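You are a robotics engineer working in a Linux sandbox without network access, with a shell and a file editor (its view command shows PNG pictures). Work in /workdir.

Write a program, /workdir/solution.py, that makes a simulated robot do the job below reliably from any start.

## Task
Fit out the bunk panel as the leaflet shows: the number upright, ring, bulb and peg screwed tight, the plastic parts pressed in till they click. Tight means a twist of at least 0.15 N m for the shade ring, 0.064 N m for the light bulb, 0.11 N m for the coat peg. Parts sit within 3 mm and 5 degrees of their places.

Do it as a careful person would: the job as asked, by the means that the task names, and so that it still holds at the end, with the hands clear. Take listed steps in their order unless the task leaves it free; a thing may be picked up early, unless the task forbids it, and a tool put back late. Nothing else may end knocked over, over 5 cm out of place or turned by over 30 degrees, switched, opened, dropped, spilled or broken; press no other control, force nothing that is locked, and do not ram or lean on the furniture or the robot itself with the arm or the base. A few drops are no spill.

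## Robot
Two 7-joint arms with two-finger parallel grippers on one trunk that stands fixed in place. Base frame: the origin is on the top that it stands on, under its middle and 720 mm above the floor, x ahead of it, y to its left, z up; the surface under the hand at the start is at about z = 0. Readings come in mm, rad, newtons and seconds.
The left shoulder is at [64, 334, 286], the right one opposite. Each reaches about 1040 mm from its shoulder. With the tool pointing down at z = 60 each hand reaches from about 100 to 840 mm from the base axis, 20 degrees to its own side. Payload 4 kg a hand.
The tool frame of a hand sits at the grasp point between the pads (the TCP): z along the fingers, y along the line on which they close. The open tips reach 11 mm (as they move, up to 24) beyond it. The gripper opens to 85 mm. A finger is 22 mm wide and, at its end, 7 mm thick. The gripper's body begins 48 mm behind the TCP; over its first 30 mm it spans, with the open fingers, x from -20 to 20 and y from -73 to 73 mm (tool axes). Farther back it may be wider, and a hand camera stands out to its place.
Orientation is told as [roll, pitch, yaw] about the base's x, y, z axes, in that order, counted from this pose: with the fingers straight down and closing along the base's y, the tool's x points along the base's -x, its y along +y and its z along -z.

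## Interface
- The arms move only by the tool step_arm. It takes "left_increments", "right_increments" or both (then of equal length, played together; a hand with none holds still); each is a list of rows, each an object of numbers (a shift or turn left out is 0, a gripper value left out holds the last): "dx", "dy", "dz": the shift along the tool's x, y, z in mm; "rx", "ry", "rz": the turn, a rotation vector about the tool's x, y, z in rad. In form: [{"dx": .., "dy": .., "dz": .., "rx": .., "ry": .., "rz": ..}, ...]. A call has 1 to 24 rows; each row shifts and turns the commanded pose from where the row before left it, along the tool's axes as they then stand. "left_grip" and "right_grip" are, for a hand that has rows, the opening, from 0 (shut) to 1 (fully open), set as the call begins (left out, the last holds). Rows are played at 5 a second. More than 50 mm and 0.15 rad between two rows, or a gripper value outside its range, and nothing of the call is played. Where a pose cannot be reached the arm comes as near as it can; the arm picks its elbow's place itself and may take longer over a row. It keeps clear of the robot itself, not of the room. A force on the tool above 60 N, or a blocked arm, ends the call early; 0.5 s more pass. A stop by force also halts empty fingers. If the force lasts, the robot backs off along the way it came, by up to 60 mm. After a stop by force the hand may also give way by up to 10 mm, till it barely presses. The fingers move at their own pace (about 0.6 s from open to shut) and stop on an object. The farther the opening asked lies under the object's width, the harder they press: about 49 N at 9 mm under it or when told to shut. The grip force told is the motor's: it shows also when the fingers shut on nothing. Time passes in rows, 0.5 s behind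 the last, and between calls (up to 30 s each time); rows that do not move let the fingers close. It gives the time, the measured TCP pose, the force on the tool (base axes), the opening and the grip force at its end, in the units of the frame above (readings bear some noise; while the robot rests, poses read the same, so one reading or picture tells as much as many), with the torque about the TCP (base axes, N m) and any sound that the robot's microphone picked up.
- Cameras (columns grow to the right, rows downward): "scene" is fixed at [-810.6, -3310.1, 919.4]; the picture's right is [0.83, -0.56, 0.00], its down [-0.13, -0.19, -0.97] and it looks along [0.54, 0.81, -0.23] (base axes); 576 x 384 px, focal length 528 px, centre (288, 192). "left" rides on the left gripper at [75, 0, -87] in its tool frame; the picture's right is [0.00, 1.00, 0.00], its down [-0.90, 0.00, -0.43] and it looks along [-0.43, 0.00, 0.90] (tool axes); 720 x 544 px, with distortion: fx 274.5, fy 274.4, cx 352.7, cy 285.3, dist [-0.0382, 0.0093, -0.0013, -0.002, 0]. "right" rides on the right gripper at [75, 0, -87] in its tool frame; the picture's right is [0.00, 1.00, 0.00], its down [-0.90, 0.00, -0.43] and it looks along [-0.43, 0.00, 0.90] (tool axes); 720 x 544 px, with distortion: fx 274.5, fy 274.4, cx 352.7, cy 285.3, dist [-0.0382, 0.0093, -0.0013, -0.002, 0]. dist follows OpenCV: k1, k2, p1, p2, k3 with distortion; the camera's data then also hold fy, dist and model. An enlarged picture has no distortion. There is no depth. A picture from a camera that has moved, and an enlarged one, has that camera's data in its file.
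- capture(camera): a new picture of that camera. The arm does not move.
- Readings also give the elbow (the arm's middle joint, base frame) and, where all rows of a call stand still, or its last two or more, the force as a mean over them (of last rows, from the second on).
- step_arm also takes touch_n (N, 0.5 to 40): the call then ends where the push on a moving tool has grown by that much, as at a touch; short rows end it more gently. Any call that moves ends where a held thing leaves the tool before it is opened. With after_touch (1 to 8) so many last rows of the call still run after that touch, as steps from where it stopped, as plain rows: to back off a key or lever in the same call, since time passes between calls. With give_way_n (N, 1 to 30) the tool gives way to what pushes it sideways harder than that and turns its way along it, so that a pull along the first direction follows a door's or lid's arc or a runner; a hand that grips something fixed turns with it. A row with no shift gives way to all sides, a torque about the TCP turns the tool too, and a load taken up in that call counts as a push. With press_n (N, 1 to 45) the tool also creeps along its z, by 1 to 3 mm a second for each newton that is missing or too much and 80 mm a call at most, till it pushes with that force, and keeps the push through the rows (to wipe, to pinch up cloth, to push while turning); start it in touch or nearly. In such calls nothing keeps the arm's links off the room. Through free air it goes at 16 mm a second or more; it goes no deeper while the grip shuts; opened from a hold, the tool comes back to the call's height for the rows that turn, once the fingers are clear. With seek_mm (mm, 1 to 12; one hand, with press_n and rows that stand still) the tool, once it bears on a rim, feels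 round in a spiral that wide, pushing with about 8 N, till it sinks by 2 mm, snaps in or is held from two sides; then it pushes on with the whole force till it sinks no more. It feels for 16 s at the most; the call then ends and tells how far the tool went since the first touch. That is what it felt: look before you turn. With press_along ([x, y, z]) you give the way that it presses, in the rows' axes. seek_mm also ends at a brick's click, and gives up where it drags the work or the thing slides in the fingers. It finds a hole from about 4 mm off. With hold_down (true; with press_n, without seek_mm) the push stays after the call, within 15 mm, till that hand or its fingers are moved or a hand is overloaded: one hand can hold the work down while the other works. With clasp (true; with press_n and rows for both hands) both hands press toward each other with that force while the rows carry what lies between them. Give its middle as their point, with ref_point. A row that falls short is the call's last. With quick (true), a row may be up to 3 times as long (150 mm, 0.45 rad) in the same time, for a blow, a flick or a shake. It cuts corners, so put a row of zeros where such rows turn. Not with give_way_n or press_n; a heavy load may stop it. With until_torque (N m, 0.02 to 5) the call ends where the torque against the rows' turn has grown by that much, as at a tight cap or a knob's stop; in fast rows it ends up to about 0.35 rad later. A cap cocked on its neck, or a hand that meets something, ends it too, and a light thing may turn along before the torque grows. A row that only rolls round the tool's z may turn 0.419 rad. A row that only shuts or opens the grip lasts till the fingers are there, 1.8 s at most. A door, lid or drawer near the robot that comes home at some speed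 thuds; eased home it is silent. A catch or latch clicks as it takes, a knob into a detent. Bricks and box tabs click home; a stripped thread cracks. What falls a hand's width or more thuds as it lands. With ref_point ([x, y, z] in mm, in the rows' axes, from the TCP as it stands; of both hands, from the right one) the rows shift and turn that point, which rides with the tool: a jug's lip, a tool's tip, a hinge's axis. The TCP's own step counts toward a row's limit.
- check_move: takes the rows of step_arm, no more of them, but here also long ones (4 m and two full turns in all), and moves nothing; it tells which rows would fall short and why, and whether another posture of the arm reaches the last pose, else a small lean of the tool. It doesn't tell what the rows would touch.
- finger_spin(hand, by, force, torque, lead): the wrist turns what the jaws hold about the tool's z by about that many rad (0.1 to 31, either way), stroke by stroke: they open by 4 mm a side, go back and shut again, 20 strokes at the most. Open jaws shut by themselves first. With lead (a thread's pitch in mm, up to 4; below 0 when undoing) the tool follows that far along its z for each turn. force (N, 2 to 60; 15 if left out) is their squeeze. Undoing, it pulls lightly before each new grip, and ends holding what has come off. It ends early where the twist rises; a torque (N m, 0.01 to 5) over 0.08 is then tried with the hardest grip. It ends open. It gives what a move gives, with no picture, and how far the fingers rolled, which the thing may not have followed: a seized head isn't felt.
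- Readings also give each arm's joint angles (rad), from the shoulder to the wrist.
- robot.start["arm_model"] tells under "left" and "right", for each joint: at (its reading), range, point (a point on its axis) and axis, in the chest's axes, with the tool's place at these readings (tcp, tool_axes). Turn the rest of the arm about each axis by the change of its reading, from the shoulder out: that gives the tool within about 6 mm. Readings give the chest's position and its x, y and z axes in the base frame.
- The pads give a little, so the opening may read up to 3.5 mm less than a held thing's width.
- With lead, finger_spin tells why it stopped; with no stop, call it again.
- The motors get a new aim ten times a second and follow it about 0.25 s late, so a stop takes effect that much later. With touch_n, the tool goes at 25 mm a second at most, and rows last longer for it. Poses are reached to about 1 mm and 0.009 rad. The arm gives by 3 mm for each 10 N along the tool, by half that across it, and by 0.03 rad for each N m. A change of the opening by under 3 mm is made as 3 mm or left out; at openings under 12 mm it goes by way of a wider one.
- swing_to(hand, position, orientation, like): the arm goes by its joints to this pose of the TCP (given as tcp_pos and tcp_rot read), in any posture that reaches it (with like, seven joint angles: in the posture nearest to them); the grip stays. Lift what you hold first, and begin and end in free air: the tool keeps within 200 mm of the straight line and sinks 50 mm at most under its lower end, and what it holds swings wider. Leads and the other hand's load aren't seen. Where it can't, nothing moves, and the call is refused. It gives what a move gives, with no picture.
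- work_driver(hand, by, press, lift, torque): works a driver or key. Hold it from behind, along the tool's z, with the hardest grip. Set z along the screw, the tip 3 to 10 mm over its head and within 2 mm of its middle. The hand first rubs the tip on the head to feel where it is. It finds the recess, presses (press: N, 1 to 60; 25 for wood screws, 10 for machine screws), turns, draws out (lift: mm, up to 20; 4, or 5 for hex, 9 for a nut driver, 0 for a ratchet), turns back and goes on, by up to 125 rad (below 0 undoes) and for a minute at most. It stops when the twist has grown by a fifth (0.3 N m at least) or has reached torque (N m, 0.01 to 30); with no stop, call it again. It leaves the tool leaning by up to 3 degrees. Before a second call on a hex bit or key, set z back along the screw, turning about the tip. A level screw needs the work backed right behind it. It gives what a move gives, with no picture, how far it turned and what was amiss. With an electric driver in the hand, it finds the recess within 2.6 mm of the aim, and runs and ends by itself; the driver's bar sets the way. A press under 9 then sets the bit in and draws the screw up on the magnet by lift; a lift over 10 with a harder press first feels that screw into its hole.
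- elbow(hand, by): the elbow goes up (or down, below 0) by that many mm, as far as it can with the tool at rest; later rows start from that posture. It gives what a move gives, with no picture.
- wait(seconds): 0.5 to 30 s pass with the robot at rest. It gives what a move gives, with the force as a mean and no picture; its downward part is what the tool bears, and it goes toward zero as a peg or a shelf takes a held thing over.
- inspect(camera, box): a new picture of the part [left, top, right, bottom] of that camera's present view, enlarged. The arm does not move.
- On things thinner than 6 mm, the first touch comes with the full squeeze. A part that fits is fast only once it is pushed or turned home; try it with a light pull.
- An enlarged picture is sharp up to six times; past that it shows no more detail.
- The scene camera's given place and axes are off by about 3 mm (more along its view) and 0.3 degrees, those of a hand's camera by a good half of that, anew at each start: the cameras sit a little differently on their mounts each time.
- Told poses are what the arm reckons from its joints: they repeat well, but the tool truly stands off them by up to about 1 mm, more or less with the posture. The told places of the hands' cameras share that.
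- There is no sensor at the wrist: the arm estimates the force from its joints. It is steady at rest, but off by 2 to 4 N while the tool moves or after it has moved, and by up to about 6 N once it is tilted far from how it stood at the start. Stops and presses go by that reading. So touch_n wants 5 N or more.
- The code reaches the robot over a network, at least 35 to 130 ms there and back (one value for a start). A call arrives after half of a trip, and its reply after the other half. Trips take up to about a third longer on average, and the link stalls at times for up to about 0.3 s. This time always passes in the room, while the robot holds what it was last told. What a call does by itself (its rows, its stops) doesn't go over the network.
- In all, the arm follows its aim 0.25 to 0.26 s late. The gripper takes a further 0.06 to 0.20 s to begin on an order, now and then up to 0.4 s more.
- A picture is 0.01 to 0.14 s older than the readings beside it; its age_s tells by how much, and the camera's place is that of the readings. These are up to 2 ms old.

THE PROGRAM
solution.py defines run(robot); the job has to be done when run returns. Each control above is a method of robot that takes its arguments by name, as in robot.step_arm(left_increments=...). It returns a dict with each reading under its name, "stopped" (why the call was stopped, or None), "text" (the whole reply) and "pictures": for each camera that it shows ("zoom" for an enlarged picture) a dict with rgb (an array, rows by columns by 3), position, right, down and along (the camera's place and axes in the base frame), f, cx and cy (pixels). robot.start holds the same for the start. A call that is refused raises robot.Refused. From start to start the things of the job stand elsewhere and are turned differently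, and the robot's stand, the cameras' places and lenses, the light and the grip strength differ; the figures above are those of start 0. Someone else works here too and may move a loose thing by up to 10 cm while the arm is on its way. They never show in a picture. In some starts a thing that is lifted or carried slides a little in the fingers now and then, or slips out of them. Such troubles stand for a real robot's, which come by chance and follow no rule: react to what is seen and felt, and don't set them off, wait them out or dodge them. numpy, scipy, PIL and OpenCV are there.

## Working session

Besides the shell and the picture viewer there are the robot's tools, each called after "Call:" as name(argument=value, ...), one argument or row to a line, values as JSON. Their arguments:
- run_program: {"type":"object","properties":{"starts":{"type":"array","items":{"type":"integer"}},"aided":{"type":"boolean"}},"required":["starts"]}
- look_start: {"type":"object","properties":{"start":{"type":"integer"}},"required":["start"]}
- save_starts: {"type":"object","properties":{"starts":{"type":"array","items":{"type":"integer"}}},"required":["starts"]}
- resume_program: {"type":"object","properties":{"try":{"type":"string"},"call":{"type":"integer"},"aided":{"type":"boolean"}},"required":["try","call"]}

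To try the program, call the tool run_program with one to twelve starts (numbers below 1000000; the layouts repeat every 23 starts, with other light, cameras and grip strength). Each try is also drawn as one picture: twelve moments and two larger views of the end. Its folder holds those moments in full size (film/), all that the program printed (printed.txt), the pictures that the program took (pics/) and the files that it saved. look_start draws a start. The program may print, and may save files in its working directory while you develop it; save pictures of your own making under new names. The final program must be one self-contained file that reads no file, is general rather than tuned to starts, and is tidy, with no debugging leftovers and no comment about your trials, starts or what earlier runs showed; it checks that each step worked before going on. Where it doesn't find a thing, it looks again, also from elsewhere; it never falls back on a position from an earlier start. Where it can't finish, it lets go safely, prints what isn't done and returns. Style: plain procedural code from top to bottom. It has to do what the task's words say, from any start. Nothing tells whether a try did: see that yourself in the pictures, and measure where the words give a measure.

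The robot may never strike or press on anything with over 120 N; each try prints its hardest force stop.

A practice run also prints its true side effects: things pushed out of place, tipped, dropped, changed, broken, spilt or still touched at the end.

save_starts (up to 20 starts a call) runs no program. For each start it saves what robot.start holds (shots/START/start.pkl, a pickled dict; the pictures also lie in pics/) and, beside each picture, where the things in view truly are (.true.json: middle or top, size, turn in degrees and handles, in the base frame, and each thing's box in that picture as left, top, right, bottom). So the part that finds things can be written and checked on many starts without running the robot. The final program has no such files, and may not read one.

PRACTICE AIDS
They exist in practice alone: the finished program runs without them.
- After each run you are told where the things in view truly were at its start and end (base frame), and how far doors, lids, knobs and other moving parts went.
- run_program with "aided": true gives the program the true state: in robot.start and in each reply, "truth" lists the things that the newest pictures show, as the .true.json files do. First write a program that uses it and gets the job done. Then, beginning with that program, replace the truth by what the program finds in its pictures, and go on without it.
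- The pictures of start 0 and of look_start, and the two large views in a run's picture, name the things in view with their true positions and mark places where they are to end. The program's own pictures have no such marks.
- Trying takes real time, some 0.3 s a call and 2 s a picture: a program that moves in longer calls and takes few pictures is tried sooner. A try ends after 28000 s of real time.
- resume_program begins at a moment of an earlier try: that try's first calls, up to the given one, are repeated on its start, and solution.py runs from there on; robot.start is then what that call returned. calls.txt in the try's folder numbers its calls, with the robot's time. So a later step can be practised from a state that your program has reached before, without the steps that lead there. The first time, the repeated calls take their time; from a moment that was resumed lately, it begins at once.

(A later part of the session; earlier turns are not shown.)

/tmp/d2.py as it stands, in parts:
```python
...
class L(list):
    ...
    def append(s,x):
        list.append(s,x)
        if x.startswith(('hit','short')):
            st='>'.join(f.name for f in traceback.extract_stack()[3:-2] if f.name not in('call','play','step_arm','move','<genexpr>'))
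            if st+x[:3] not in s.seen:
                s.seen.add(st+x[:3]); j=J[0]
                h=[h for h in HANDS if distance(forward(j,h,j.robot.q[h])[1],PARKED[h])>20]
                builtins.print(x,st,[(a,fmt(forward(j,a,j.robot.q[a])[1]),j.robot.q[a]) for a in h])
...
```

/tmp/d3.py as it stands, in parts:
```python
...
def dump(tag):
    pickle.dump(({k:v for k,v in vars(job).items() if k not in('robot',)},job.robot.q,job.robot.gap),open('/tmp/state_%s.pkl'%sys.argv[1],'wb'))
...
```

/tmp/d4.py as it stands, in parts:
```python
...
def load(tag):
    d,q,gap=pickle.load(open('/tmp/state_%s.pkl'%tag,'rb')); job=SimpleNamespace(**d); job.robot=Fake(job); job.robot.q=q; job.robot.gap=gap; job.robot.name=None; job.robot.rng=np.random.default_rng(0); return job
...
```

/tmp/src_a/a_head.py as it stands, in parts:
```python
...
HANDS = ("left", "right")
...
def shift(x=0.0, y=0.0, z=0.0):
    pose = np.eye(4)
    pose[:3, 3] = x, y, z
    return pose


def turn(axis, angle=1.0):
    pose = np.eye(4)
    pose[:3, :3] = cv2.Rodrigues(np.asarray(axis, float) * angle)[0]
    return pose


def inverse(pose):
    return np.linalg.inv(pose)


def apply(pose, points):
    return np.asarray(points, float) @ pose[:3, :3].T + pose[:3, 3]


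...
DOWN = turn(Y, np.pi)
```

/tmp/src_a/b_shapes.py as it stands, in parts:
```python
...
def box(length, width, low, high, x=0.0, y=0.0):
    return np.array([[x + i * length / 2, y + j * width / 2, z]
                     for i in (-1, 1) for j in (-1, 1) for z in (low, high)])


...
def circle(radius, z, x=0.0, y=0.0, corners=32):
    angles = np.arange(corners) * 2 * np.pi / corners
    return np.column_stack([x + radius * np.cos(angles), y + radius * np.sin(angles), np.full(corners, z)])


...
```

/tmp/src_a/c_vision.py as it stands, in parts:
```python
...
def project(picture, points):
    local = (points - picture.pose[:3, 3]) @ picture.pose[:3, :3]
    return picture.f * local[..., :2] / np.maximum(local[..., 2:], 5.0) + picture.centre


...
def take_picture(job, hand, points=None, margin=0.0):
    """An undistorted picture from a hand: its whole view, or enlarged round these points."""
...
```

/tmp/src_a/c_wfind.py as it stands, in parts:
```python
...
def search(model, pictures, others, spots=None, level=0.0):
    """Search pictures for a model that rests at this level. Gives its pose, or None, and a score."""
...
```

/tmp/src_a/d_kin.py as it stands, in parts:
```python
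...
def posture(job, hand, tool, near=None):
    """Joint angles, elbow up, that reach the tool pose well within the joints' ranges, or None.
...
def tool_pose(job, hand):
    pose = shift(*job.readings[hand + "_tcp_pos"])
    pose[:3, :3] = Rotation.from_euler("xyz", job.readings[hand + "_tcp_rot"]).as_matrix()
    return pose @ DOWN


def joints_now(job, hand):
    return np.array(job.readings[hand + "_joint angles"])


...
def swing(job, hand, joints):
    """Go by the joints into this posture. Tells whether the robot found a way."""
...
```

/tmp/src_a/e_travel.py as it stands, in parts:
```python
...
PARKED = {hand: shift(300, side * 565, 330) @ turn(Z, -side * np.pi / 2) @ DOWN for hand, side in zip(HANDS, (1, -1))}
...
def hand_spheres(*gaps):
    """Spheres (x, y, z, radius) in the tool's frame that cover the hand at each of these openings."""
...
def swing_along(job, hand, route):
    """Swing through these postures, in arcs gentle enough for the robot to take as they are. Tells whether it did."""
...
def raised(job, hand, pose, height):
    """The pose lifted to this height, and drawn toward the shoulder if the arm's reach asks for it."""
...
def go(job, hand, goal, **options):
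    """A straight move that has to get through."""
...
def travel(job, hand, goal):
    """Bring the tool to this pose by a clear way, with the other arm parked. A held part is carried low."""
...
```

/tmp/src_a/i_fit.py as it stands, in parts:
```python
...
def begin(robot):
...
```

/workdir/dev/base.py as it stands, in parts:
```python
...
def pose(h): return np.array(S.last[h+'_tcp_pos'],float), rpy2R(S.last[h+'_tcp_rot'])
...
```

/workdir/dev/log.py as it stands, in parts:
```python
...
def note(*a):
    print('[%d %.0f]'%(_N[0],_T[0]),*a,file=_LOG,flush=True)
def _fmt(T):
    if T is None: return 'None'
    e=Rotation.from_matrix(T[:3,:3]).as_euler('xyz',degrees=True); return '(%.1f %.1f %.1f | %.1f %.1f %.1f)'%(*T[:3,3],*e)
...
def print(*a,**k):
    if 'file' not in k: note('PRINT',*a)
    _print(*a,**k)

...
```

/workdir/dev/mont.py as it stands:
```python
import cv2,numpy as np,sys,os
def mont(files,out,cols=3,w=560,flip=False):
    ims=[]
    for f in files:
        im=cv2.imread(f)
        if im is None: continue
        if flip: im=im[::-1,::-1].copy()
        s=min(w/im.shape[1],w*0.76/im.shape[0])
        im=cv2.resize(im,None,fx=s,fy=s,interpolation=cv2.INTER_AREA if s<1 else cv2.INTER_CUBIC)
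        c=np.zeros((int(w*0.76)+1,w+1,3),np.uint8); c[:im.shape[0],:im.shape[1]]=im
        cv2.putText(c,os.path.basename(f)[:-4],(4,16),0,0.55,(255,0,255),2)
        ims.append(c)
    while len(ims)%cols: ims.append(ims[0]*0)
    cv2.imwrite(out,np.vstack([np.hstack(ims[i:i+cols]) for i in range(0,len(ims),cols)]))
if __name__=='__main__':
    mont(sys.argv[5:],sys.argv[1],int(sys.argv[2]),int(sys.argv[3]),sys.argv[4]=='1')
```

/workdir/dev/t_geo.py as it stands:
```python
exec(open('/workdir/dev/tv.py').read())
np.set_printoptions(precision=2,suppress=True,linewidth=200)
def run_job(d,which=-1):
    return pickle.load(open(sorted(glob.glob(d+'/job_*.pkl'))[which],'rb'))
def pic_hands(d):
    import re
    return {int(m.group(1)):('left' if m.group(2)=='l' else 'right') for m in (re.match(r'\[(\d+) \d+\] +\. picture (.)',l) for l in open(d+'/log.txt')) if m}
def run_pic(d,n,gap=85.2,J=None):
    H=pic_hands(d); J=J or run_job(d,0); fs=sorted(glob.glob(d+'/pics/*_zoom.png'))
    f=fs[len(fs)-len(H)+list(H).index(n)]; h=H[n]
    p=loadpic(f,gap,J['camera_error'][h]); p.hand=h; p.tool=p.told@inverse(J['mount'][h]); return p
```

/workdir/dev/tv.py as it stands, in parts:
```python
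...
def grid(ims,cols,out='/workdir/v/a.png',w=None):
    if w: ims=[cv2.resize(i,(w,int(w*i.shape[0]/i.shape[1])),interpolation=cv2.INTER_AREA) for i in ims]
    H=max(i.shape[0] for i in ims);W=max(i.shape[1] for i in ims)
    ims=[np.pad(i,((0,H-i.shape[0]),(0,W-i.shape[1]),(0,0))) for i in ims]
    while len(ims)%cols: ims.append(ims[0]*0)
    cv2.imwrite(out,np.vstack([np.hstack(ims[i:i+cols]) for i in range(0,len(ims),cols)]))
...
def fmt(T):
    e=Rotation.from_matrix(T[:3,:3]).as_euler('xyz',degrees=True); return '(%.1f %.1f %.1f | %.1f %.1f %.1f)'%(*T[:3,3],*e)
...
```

```bash
cd /workdir; cat mk.sh; ls dev; cat > dev/e30.py <<'E'
def _run(robot):
    job=begin(robot)
    for hand in sorted(HANDS, key=lambda hand: -abs(tool_pose(job, hand)[1, 3])):
        go(job, hand, raised(job, hand, tool_pose(job, hand), 340))
        travel(job, hand, PARKED[hand])
    R=shift(380,-230,260)@turn(Z,np.pi)@DOWN
    swing(job,'right',posture(job,'right',R))
    cam=np.eye(4); cam[:3,:3]=np.column_stack([[-1,0,0],[0,0,-1],[0,-1,0]]); cam[:3,3]=380,130,400
    cam=cam@turn(X,-0.15)
    L=cam@inverse(job.mount['left'])
    swing(job,'left',posture(job,'left',L))
    for yaw in (0,np.pi/2,-np.pi/2):
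        swing(job,'right',posture(job,'right',R@turn(Z,yaw)))
        T=tool_pose(job,'right')
        p=take_picture(job,'left',apply(T,box(200,200,-330,30)))
        im=np.ascontiguousarray(p.rgb[:,:,::-1].astype(np.uint8))
        for s in hand_spheres(85):
            c=apply(T,s[:3]); px=project(p,c); d=(c-p.pose[:3,3])@p.pose[:3,2]
            cv2.circle(im,tuple(px.round().astype(int).tolist()),int(round(s[3]*p.f/d)),(255,0,255),1,cv2.LINE_AA)
        cv2.imwrite('hand%d.png'%p.n,im); _pickle.dump((T,p.pose,p.f,p.centre,p.rgb),open('hand%d.pkl'%p.n,'wb'))
E
./mk.sh dev/e30.py
```

```text
#!/bin/bash
cd /workdir; cat src/*.py dev/log.py "$@" > solution.py; python3 -c "import solution"
base.py
e1.py
e10.py
e11.py
e12.py
e13.py
e2.py
e3.py
e4.py
e5.py
e7.py
e8.py
e9.py
ed.py
layouts.pkl
lg.py
lg.sh
log.py
mont.py
rect.py
resume.py
t_cal.py
t_col.py
t_dbg.py
t_err.py
t_face.py
t_find.py
t_fit.py
t_geo.py
t_low.py
t_map.py
t_mask.py
t_mast.py
t_par.py
t_plan.py
t_plug.py
t_sim.py
t_thick.py
t_tri.py
tv.py
```

Call:
run_program(
  starts=[0],
)

```text
start 0: the program ran to its end; ended at 39 s after 14 calls; force stops 0; side effects: none; picture: runs/025_start0/film.png
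truly, at the start (base frame, mm): bunk panel middle [343.0, -208.0, 18.0], turned -92.0 degrees; lamp shade middle [547.0, -604.0, 7.0], turned 98.0 degrees; shelf bracket middle [131.0, 159.0, 40.0], turned -71.0 degrees; shelf bracket middle [157.0, 83.0, 40.0], turned -71.0 degrees; phone ledge middle [239.0, 122.0, 38.0], turned -71.0 degrees; lamp holder middle [499.0, -502.0, 24.0], turned -171.0 degrees; shade ring middle [298.0, 297.0, 11.0], turned -37.0 degrees; light bulb middle [55.0, -154.0, 18.0], turned -164.0 degrees; module frame middle [295.0, -553.0, 9.0], turned -3.0 degrees; touch switch module middle [329.0, -698.0, 12.0], turned -82.0 degrees; wide port module middle [406.0, -665.0, 12.0], turned -70.0 degrees; slim port module middle [159.0, -398.0, 12.0], turned -115.0 degrees; cover plate middle [130.0, -550.0, 6.0], turned 103.0 degrees; bed number tile middle [301.0, -415.0, 12.0], turned -104.0 degrees; coat peg middle [447.0, 141.0, 14.0], turned -174.0 degrees; bulb stand middle [375.0, -407.0, 11.0], turned -90.0 degrees
truly, at the end (base frame, mm): bunk panel middle [343.0, -208.0, 18.0], turned -92.0 degrees; lamp shade middle [547.0, -604.0, 7.0], turned 98.0 degrees; shelf bracket middle [131.0, 159.0, 40.0], turned -71.0 degrees; shelf bracket middle [157.0, 83.0, 40.0], turned -71.0 degrees; phone ledge middle [239.0, 122.0, 38.0], turned -71.0 degrees; lamp holder middle [499.0, -502.0, 24.0], turned -171.0 degrees; shade ring middle [298.0, 297.0, 11.0], turned -37.0 degrees; light bulb middle [55.0, -154.0, 18.0], turned -164.0 degrees; module frame middle [295.0, -553.0, 9.0], turned -3.0 degrees; touch switch module middle [329.0, -698.0, 12.0], turned -82.0 degrees; wide port module middle [406.0, -665.0, 12.0], turned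 -70.0 degrees; slim port module middle [159.0, -398.0, 12.0], turned -115.0 degrees; cover plate middle [130.0, -550.0, 6.0], turned 103.0 degrees; bed number tile middle [301.0, -415.0, 12.0], turned -104.0 degrees; coat peg middle [447.0, 141.0, 14.0], turned -174.0 degrees; leaflet middle [618.0, -173.0, 133.0], turned -88.0 degrees
```

```bash
cd /workdir; ls runs/025_start0; python3 dev/mont.py v/a.png 3 660 0 runs/025_start0/hand*.png
```

```text
calls.txt
film
film.png
hand10.pkl
hand10.png
hand12.pkl
hand12.png
hand14.pkl
hand14.png
log.txt
pics
printed.txt
solution.py
```

View /workdir/v/a.png

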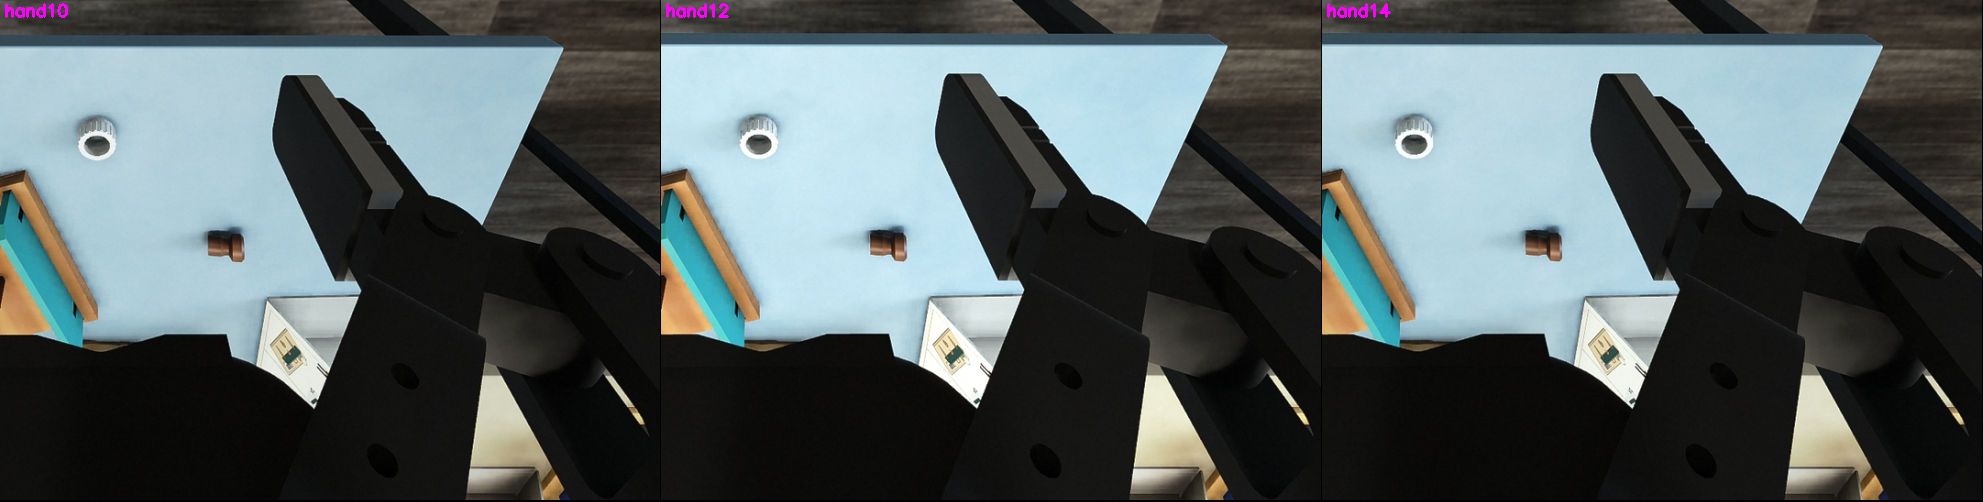

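```bash
cd /workdir; cut -c1-330 runs/025_start0/log.txt | tail -9
```

```text
[6 19]     . step_arm l 1 {} -> [299.1, 564.6, 330.2] F [-0.1, -2.1, 1.2] M [0.33, -0.24, -0.25] gap 85.2 0.0   
[7 22]     . swing_to r 0 {} -> [380.1, -229.6, 260.1] F [0.2, -1.3, -0.6] M [0.04, -0.05, -0.12] gap 85.2 0.1   
[8 22]   REFUSED swing_to {} it found no way there; nothing moved
[9 23]     . swing_to r 0 {} -> [380.2, -229.9, 260.0] F [0.4, -1.5, -0.6] M [0.06, -0.02, -0.11] gap 85.2 0.1   
[10 23]     . picture l f 542
[11 29]     . swing_to r 0 {} -> [380.2, -229.9, 259.5] F [-0.8, 0.3, -0.6] M [-0.28, -0.06, -0.07] gap 85.2 0.0   
[12 29]     . picture l f 545
[13 38]     . swing_to r 0 {} -> [380.0, -229.8, 259.7] F [1.3, -0.1, -0.6] M [-0.11, 0.2, -0.12] gap 85.2 0.1   
[14 38]     . picture l f 545
```

```bash
cd /workdir; python3 - <<'E'
s=open('dev/e30.py').read()
s=s.replace("    swing(job,'left',posture(job,'left',L))\n","    note(posture(job,'left',L),_fmt(L)); swing_along(job,'left',list(np.linspace(joints_now(job,'left'),posture(job,'left',L),5)[1:]))\n")
s=s.replace("380,130,400","380,170,400").replace("turn(X,-0.15)","turn(X,-0.2)")
open('dev/e30.py','w').write(s)
E
./mk.sh dev/e30.py
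```

```text
(no output)
```

Call:
run_program(
  starts=[0],
)

```text
start 0: the program ran to its end; ended at 32 s after 13 calls; force stops 0; side effects: none; picture: runs/026_start0/film.png
truly, at the start (base frame, mm): bunk panel middle [343.0, -208.0, 18.0], turned -92.0 degrees; lamp shade middle [547.0, -604.0, 7.0], turned 98.0 degrees; shelf bracket middle [131.0, 159.0, 40.0], turned -71.0 degrees; shelf bracket middle [157.0, 83.0, 40.0], turned -71.0 degrees; phone ledge middle [239.0, 122.0, 38.0], turned -71.0 degrees; lamp holder middle [499.0, -502.0, 24.0], turned -171.0 degrees; shade ring middle [298.0, 297.0, 11.0], turned -37.0 degrees; light bulb middle [55.0, -154.0, 18.0], turned -164.0 degrees; module frame middle [295.0, -553.0, 9.0], turned -3.0 degrees; touch switch module middle [329.0, -698.0, 12.0], turned -82.0 degrees; wide port module middle [406.0, -665.0, 12.0], turned -70.0 degrees; slim port module middle [159.0, -398.0, 12.0], turned -115.0 degrees; cover plate middle [130.0, -550.0, 6.0], turned 103.0 degrees; bed number tile middle [301.0, -415.0, 12.0], turned -104.0 degrees; coat peg middle [447.0, 141.0, 14.0], turned -174.0 degrees; bulb stand middle [375.0, -407.0, 11.0], turned -90.0 degrees
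truly, at the end (base frame, mm): bunk panel middle [343.0, -208.0, 18.0], turned -92.0 degrees; lamp shade middle [547.0, -604.0, 7.0], turned 98.0 degrees; shelf bracket middle [131.0, 159.0, 40.0], turned -71.0 degrees; shelf bracket middle [157.0, 83.0, 40.0], turned -71.0 degrees; phone ledge middle [239.0, 122.0, 38.0], turned -71.0 degrees; lamp holder middle [499.0, -502.0, 24.0], turned -171.0 degrees; shade ring middle [298.0, 297.0, 11.0], turned -37.0 degrees; light bulb middle [55.0, -154.0, 18.0], turned -164.0 degrees; module frame middle [295.0, -553.0, 9.0], turned -3.0 degrees; touch switch module middle [329.0, -698.0, 12.0], turned -82.0 degrees; wide port module middle [406.0, -665.0, 12.0], turned -70.0 degrees; slim port module middle [159.0, -398.0, 12.0], turned -115.0 degrees; cover plate middle [130.0, -550.0, 6.0], turned 103.0 degrees; bed number tile middle [301.0, -415.0, 12.0], turned -104.0 degrees; coat peg middle [447.0, 141.0, 14.0], turned -174.0 degrees; leaflet middle [618.0, -173.0, 133.0], turned -88.0 degrees
cv2.error: OpenCV(4.12.0) /io/opencv/modules/imgproc/src/drawing.cpp:1912: error: (-215:Assertion failed) radius >= 0 && thickness <= MAX_THICKNESS && 0 <= shift && shift <= XY_SHIFT in function 'circle'
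```

```bash
cd /workdir; cut -c1-200 runs/026_start0/log.txt | tail -12; python3 dev/mont.py v/a.png 3 660 0 runs/026_start0/hand*.png
```

```text
[13 32]     . picture l f 1137
[13 32] Traceback (most recent call last):
  File "solution.py", line 2092, in run
    try: _run(robot)
         ~~~~^^^^^^^
  File "solution.py", line 2143, in _run
    cv2.circle(im,tuple(px.round().astype(int).tolist()),int(round(s[3]*p.f/d)),(255,0,255),1,cv2.LINE_AA)
    ~~~~~~~~~~^^^^^^^^^^^^^^^^^^^^^^^^^^^^^^^^^^^^^^^^^^^^^^^^^^^^^^^^^^^^^^^^^^^^^^^^^^^^^^^^^^^^^^^^^^^^
cv2.error: OpenCV(4.12.0) /io/opencv/modules/imgproc/src/drawing.cpp:1912: error: (-215:Assertion failed) radius >= 0 && thickness <= MAX_THICKNESS && 0 <= shift && shift <= XY_SHIFT in function 'circ


[13 32] PRINT cv2.error: OpenCV(4.12.0) /io/opencv/modules/imgproc/src/drawing.cpp:1912: error: (-215:Assertion failed) radius >= 0 && thickness <= MAX_THICKNESS && 0 <= shift && shift <= XY_SHIFT in [ WARN:0@0.006] global loadsave.cpp:275 findDecoder imread_('runs/026_start0/hand*.png'): can't open/read file: check file path/integrity
Traceback (most recent call last):
  File "/workdir/dev/mont.py", line 16, in <module>
    mont(sys.argv[5:],sys.argv[1],int(sys.argv[2]),int(sys.argv[3]),sys.argv[4]=='1')
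    ~~~~^^^^^^^^^^^^^^^^^^^^^^^^^^^^^^^^^^^^^^^^^^^^^^^^^^^^^^^^^^^^^^^^^^^^^^^^^^^^^
  File "/workdir/dev/mont.py", line 14, in mont
    cv2.imwrite(out,np.vstack([np.hstack(ims[i:i+cols]) for i in range(0,len(ims),cols)]))
                    ~~~~~~~~~^^^^^^^^^^^^^^^^^^^^^^^^^^^^^^^^^^^^^^^^^^^^^^^^^^^^^^^^^^^^
ValueError: need at least one array to concatenate
```

View /workdir/v/a.png

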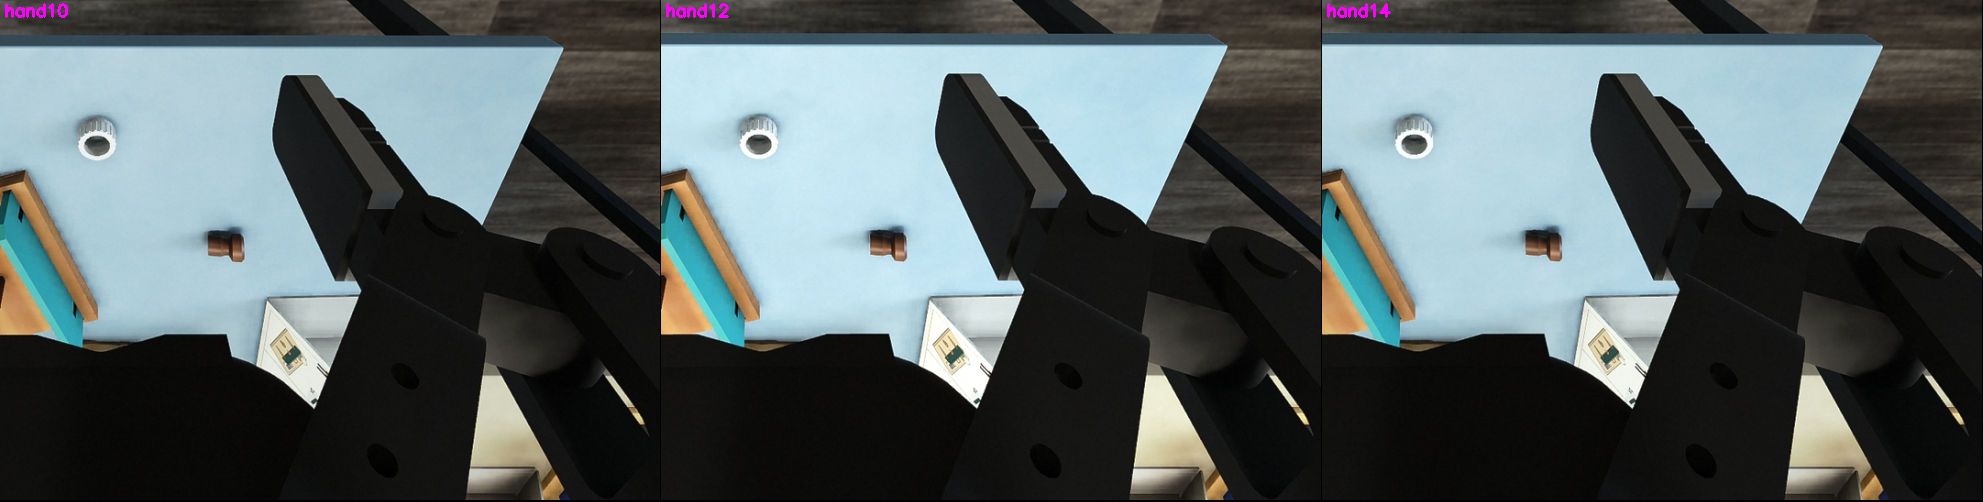

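```bash
cd /workdir; cut -c1-200 runs/026_start0/log.txt | sed -n 7,15p; cat > /tmp/k.py <<'E'
exec(open('/workdir/dev/t_geo.py').read())
st=pickle.load(open('shots/0/start.pkl','rb'))
job=begin(SimpleNamespace(start=st))
j0=posture(job,'left',PARKED['left']); print(j0)
for y,z,pitch in product((150,220),(430,480),(0.3,0.45)):
    cam=np.eye(4); cam[:3,:3]=np.column_stack([[-1,0,0],[0,0,-1],[0,-1,0]]); cam[:3,3]=380,y,z
    for roll in (0,np.pi):
        L=cam@turn(X,-pitch)@turn(Z,roll)@inverse(job.mount['left']); print(y,z,pitch,roll,fmt(L),L[:3,2],posture(job,'left',L))
E
python3 /tmp/k.py
```

```text
[7 22]     . swing_to r 0 {} -> [380.1, -229.6, 260.1] F [0.2, -1.3, -0.6] M [0.04, -0.05, -0.12] gap 85.2 0.1   
[7 22] [-0.11523139  0.77416093  0.          2.27989921  1.66182109 -1.82535268
 -0.0896703 ] (380.0 66.9 348.8 | -0.0 -75.9 90.2)
[8 25]     . swing_to l 0 {} -> [447.7, 684.7, 274.5] F [-0.6, -2.1, -1.4] M [0.24, -0.36, -0.17] gap 85.2 0.0   
[9 28]     . swing_to l 0 {} -> [636.6, 547.5, 239.1] F [2.1, 0.2, -0.5] M [-0.02, 0.12, 0.13] gap 85.2 0.1   
[10 32]     . swing_to l 0 {} -> [609.9, 225.3, 227.2] F [-0.2, -1.4, 1.5] M [-0.05, 0.31, 0.2] gap 85.2 0.0   
[11 32]   REFUSED swing_to {} it found no way there; nothing moved
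[12 32]     . swing_to r 0 {} -> [380.2, -229.9, 260.1] F [0.4, -1.4, -0.5] M [0.06, -0.04, -0.1] gap 85.2 0.0   
[13 32]     . picture l f 1137
[-0.77  0.07  0.    1.71 -0.    1.36 -0.8 ]
150 430 0.3 0 (380.0 52.5 368.8 | -0.2 -81.7 90.3) [ 0.   -0.99  0.15] [-0.09  0.62  0.    2.28  1.62 -1.73 -0.25]
150 430 0.3 3.141592653589793 (380.0 35.0 425.4 | -179.9 47.3 89.9) [-0.   -0.73 -0.68] [ 0.21  0.05  0.    1.75 -0.85  1.27 -1.54]
150 430 0.45 0 (380.0 62.7 354.9 | -170.9 -89.7 -99.0) [ 0. -1. -0.] [-0.13  0.52  0.    2.25  1.69 -1.61 -0.36]
150 430 0.45 3.141592653589793 (380.0 36.9 408.3 | -179.9 38.7 89.9) [-0.   -0.63 -0.78] [ 0.3   0.06  0.    1.69 -0.68  1.25 -1.69]
150 480 0.3 0 (380.0 52.5 418.8 | -0.2 -81.7 90.3) [ 0.   -0.99  0.15] [-0.09  0.47  0.    2.25 -1.55  1.74  2.71]
150 480 0.3 3.141592653589793 (380.0 35.0 475.4 | -179.9 47.3 89.9) [-0.   -0.73 -0.68] [ 0.21  0.03  0.    1.6  -0.82  1.37 -1.66]
150 480 0.45 0 (380.0 62.7 404.9 | -170.9 -89.7 -99.0) [ 0. -1. -0.] [-0.13  0.39  0.    2.21 -1.46  1.63  2.6 ]
150 480 0.45 3.141592653589793 (380.0 36.9 458.3 | -179.9 38.7 89.9) [-0.   -0.63 -0.78] [ 0.3   0.05  0.    1.54 -0.66  1.37 -1.8 ]
220 430 0.3 0 (380.0 122.5 368.8 | -0.2 -81.7 90.3) [ 0.   -0.99  0.15] [-0.3   0.63  0.    2.23  1.82 -1.79 -0.27]
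220 430 0.3 3.141592653589793 (380.0 105.0 425.4 | -179.9 47.3 89.9) [-0.   -0.73 -0.68] [-0.01  0.03  0.    1.76 -0.84  1.42 -1.4 ]
220 430 0.45 0 (380.0 132.7 354.9 | -170.9 -89.7 -99.0) [ 0. -1. -0.] [-0.34  0.54  0.    2.2   1.88 -1.69 -0.38]
220 430 0.45 3.141592653589793 (380.0 106.9 408.3 | -179.9 38.7 89.9) [-0.   -0.63 -0.78] [ 0.09  0.03  0.    1.72 -0.69  1.37 -1.53]
220 480 0.3 0 (380.0 122.5 418.8 | -0.2 -81.7 90.3) [ 0.   -0.99  0.15] [-0.3   0.49  0.    2.2  -1.36  1.83  2.7 ]
220 480 0.3 3.141592653589793 (380.0 105.0 475.4 | -179.9 47.3 89.9) [-0.   -0.73 -0.68] [-0.01  0.02  0.    1.62 -0.83  1.53 -1.52]
220 480 0.45 0 (380.0 132.7 404.9 | -170.9 -89.7 -99.0) [ 0. -1. -0.] [-0.34  0.41  0.    2.16 -1.28  1.75  2.6 ]
220 480 0.45 3.141592653589793 (380.0 106.9 458.3 | -179.9 38.7 89.9) [-0.   -0.63 -0.78] [ 0.09  0.02  0.    1.57 -0.67  1.5  -1.63]
```

```bash
cd /workdir; sed -i 's/380,170,400/380,180,400/; s/cam=cam@turn(X,-0.2)/cam=cam@turn(X,-0.3)@turn(Z,np.pi)/; s/int(round(s\[3\]\*p.f\/d))/int(round(abs(s[3]*p.f\/d)))/' dev/e30.py; ./mk.sh dev/e30.py
```

```text
(no output)
```

Call:
run_program(
  starts=[0],
)

```text
start 0: the program ran to its end; ended at 45 s after 17 calls; force stops 0; side effects: none; picture: runs/027_start0/film.png
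truly, at the start (base frame, mm): bunk panel middle [343.0, -208.0, 18.0], turned -92.0 degrees; lamp shade middle [547.0, -604.0, 7.0], turned 98.0 degrees; shelf bracket middle [131.0, 159.0, 40.0], turned -71.0 degrees; shelf bracket middle [157.0, 83.0, 40.0], turned -71.0 degrees; phone ledge middle [239.0, 122.0, 38.0], turned -71.0 degrees; lamp holder middle [499.0, -502.0, 24.0], turned -171.0 degrees; shade ring middle [298.0, 297.0, 11.0], turned -37.0 degrees; light bulb middle [55.0, -154.0, 18.0], turned -164.0 degrees; module frame middle [295.0, -553.0, 9.0], turned -3.0 degrees; touch switch module middle [329.0, -698.0, 12.0], turned -82.0 degrees; wide port module middle [406.0, -665.0, 12.0], turned -70.0 degrees; slim port module middle [159.0, -398.0, 12.0], turned -115.0 degrees; cover plate middle [130.0, -550.0, 6.0], turned 103.0 degrees; bed number tile middle [301.0, -415.0, 12.0], turned -104.0 degrees; coat peg middle [447.0, 141.0, 14.0], turned -174.0 degrees; bulb stand middle [375.0, -407.0, 11.0], turned -90.0 degrees
truly, at the end (base frame, mm): bunk panel middle [343.0, -208.0, 18.0], turned -92.0 degrees; lamp shade middle [547.0, -604.0, 7.0], turned 98.0 degrees; shelf bracket middle [131.0, 159.0, 40.0], turned -71.0 degrees; shelf bracket middle [157.0, 83.0, 40.0], turned -71.0 degrees; phone ledge middle [239.0, 122.0, 38.0], turned -71.0 degrees; lamp holder middle [499.0, -502.0, 24.0], turned -171.0 degrees; shade ring middle [298.0, 297.0, 11.0], turned -37.0 degrees; light bulb middle [55.0, -154.0, 18.0], turned -164.0 degrees; module frame middle [295.0, -553.0, 9.0], turned -3.0 degrees; touch switch module middle [329.0, -698.0, 12.0], turned -82.0 degrees; wide port module middle [406.0, -665.0, 12.0], turned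 -70.0 degrees; slim port module middle [159.0, -398.0, 12.0], turned -115.0 degrees; cover plate middle [130.0, -550.0, 6.0], turned 103.0 degrees; bed number tile middle [301.0, -415.0, 12.0], turned -104.0 degrees; coat peg middle [447.0, 141.0, 14.0], turned -174.0 degrees; leaflet middle [618.0, -173.0, 133.0], turned -88.0 degrees
```

```bash
cd /workdir; grep -c REFUSED runs/027_start0/log.txt; python3 dev/mont.py v/a.png 3 660 1 runs/027_start0/hand*.png
```

```text
0
```

View /workdir/v/a.png

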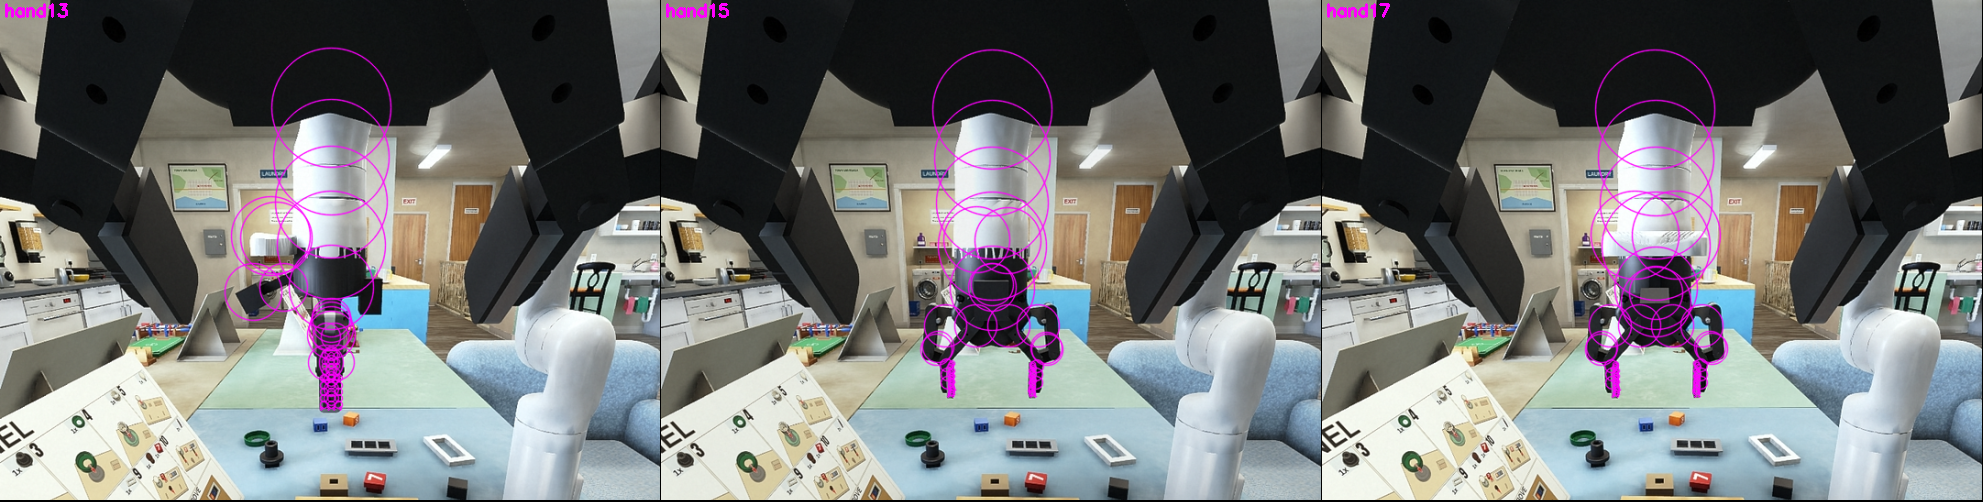

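```bash
cd /workdir; cat > /tmp/k.py <<'E'
exec(open('/workdir/dev/t_geo.py').read())
ims=[]
for n,ax in((13,0),(15,1),(17,1)):
    T,pose,f,c,rgb=pickle.load(open(f'runs/027_start0/hand{n}.pkl','rb')); p=SimpleNamespace(pose=pose,f=f,centre=c)
    u,v=np.meshgrid(np.arange(-110,110,1/3),np.arange(-200,30,1/3))
    pts=np.zeros(u.shape+(3,)); pts[...,ax]=u; pts[...,2]=v
    if n==15: pts[...,0]=-52
    if n==17: pts[...,0]=90
    im=cv2.remap(255*(rgb[:,:,::-1]/255)**.6,project(p,apply(T,pts)).astype(np.float32),None,cv2.INTER_CUBIC).clip(0,255).astype(np.uint8).copy()
    for a in range(-100,101,20): cv2.putText(im,str(a),((a+110)*3-10,12),0,.4,(0,0,255)); cv2.line(im,((a+110)*3,15),((a+110)*3,690),(0,200,255),1) if a%40==0 else 0
    for a in range(-180,21,20): cv2.putText(im,str(a),(0,(a+200)*3),0,.4,(0,0,255)); cv2.line(im,(30,(a+200)*3),(660,(a+200)*3),(0,200,255),1) if a%40==0 else 0
    if n==13:
      for s in hand_spheres(85):
        if s[3]>16: cv2.circle(im,(int((s[ax]+110)*3),int((s[2]+200)*3)),int(s[3]*3),(255,0,255),1)
    ims.append(im)
grid(ims,3)
E
python3 /tmp/k.py
```

```text
(no output)
```

View /workdir/v/a.png

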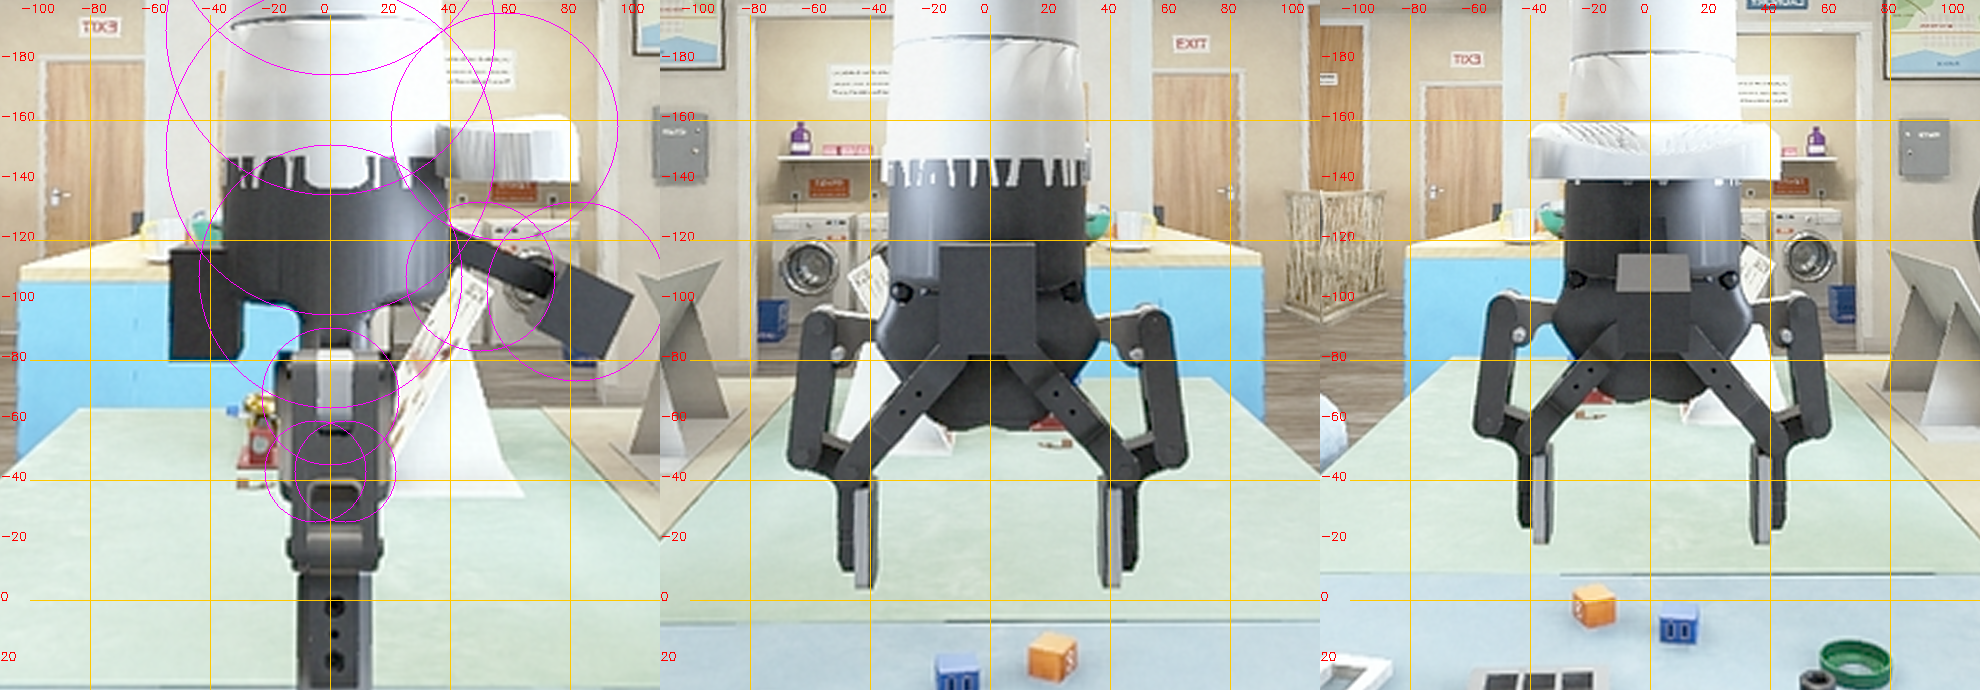

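```bash
cd /workdir; for d in runs/021_* runs/023_*; do python3 - $d <<'E'
import sys,re
d=sys.argv[1]; lifts=0; cur=None; out=[]
for l in open(d+'/log.txt'):
    if ' approach ' in l and 'cost' in l: lifts+=1; cur=l.split('approach ')[1].split(' cost')[0]
    if 'step_arm' in l or 'swing_to' in l or ' elbow ' in l:
        if ('held thing left' in l or ('60 N (' in l and 'press_n' not in l)) and 'part(' in l: out.append('%d:%s z%s'%(lifts,cur,re.search(r'part\(\S+ \S+ (\S+)',l).group(1)))
    if 'PRINT' in l and 'slipped' in l: out.append('%d:%s slipped'%(lifts,cur))
if out: print(d[5:],lifts,out)
E
done
```

```text
021_start47 30 ['14:blue module left z81.1', '23:peg left z18.2']
023_start61 24 ['1:holder right z22.2', '7:frame left z21.5', '17:cover right z14.2']
023_start65 39 ['15:orange module right z11.4', '27:blue module left z38.4']
023_start67 26 ['6:frame left z18.0', '11:blue module left z22.5', '14:blue module left z24.1']
```

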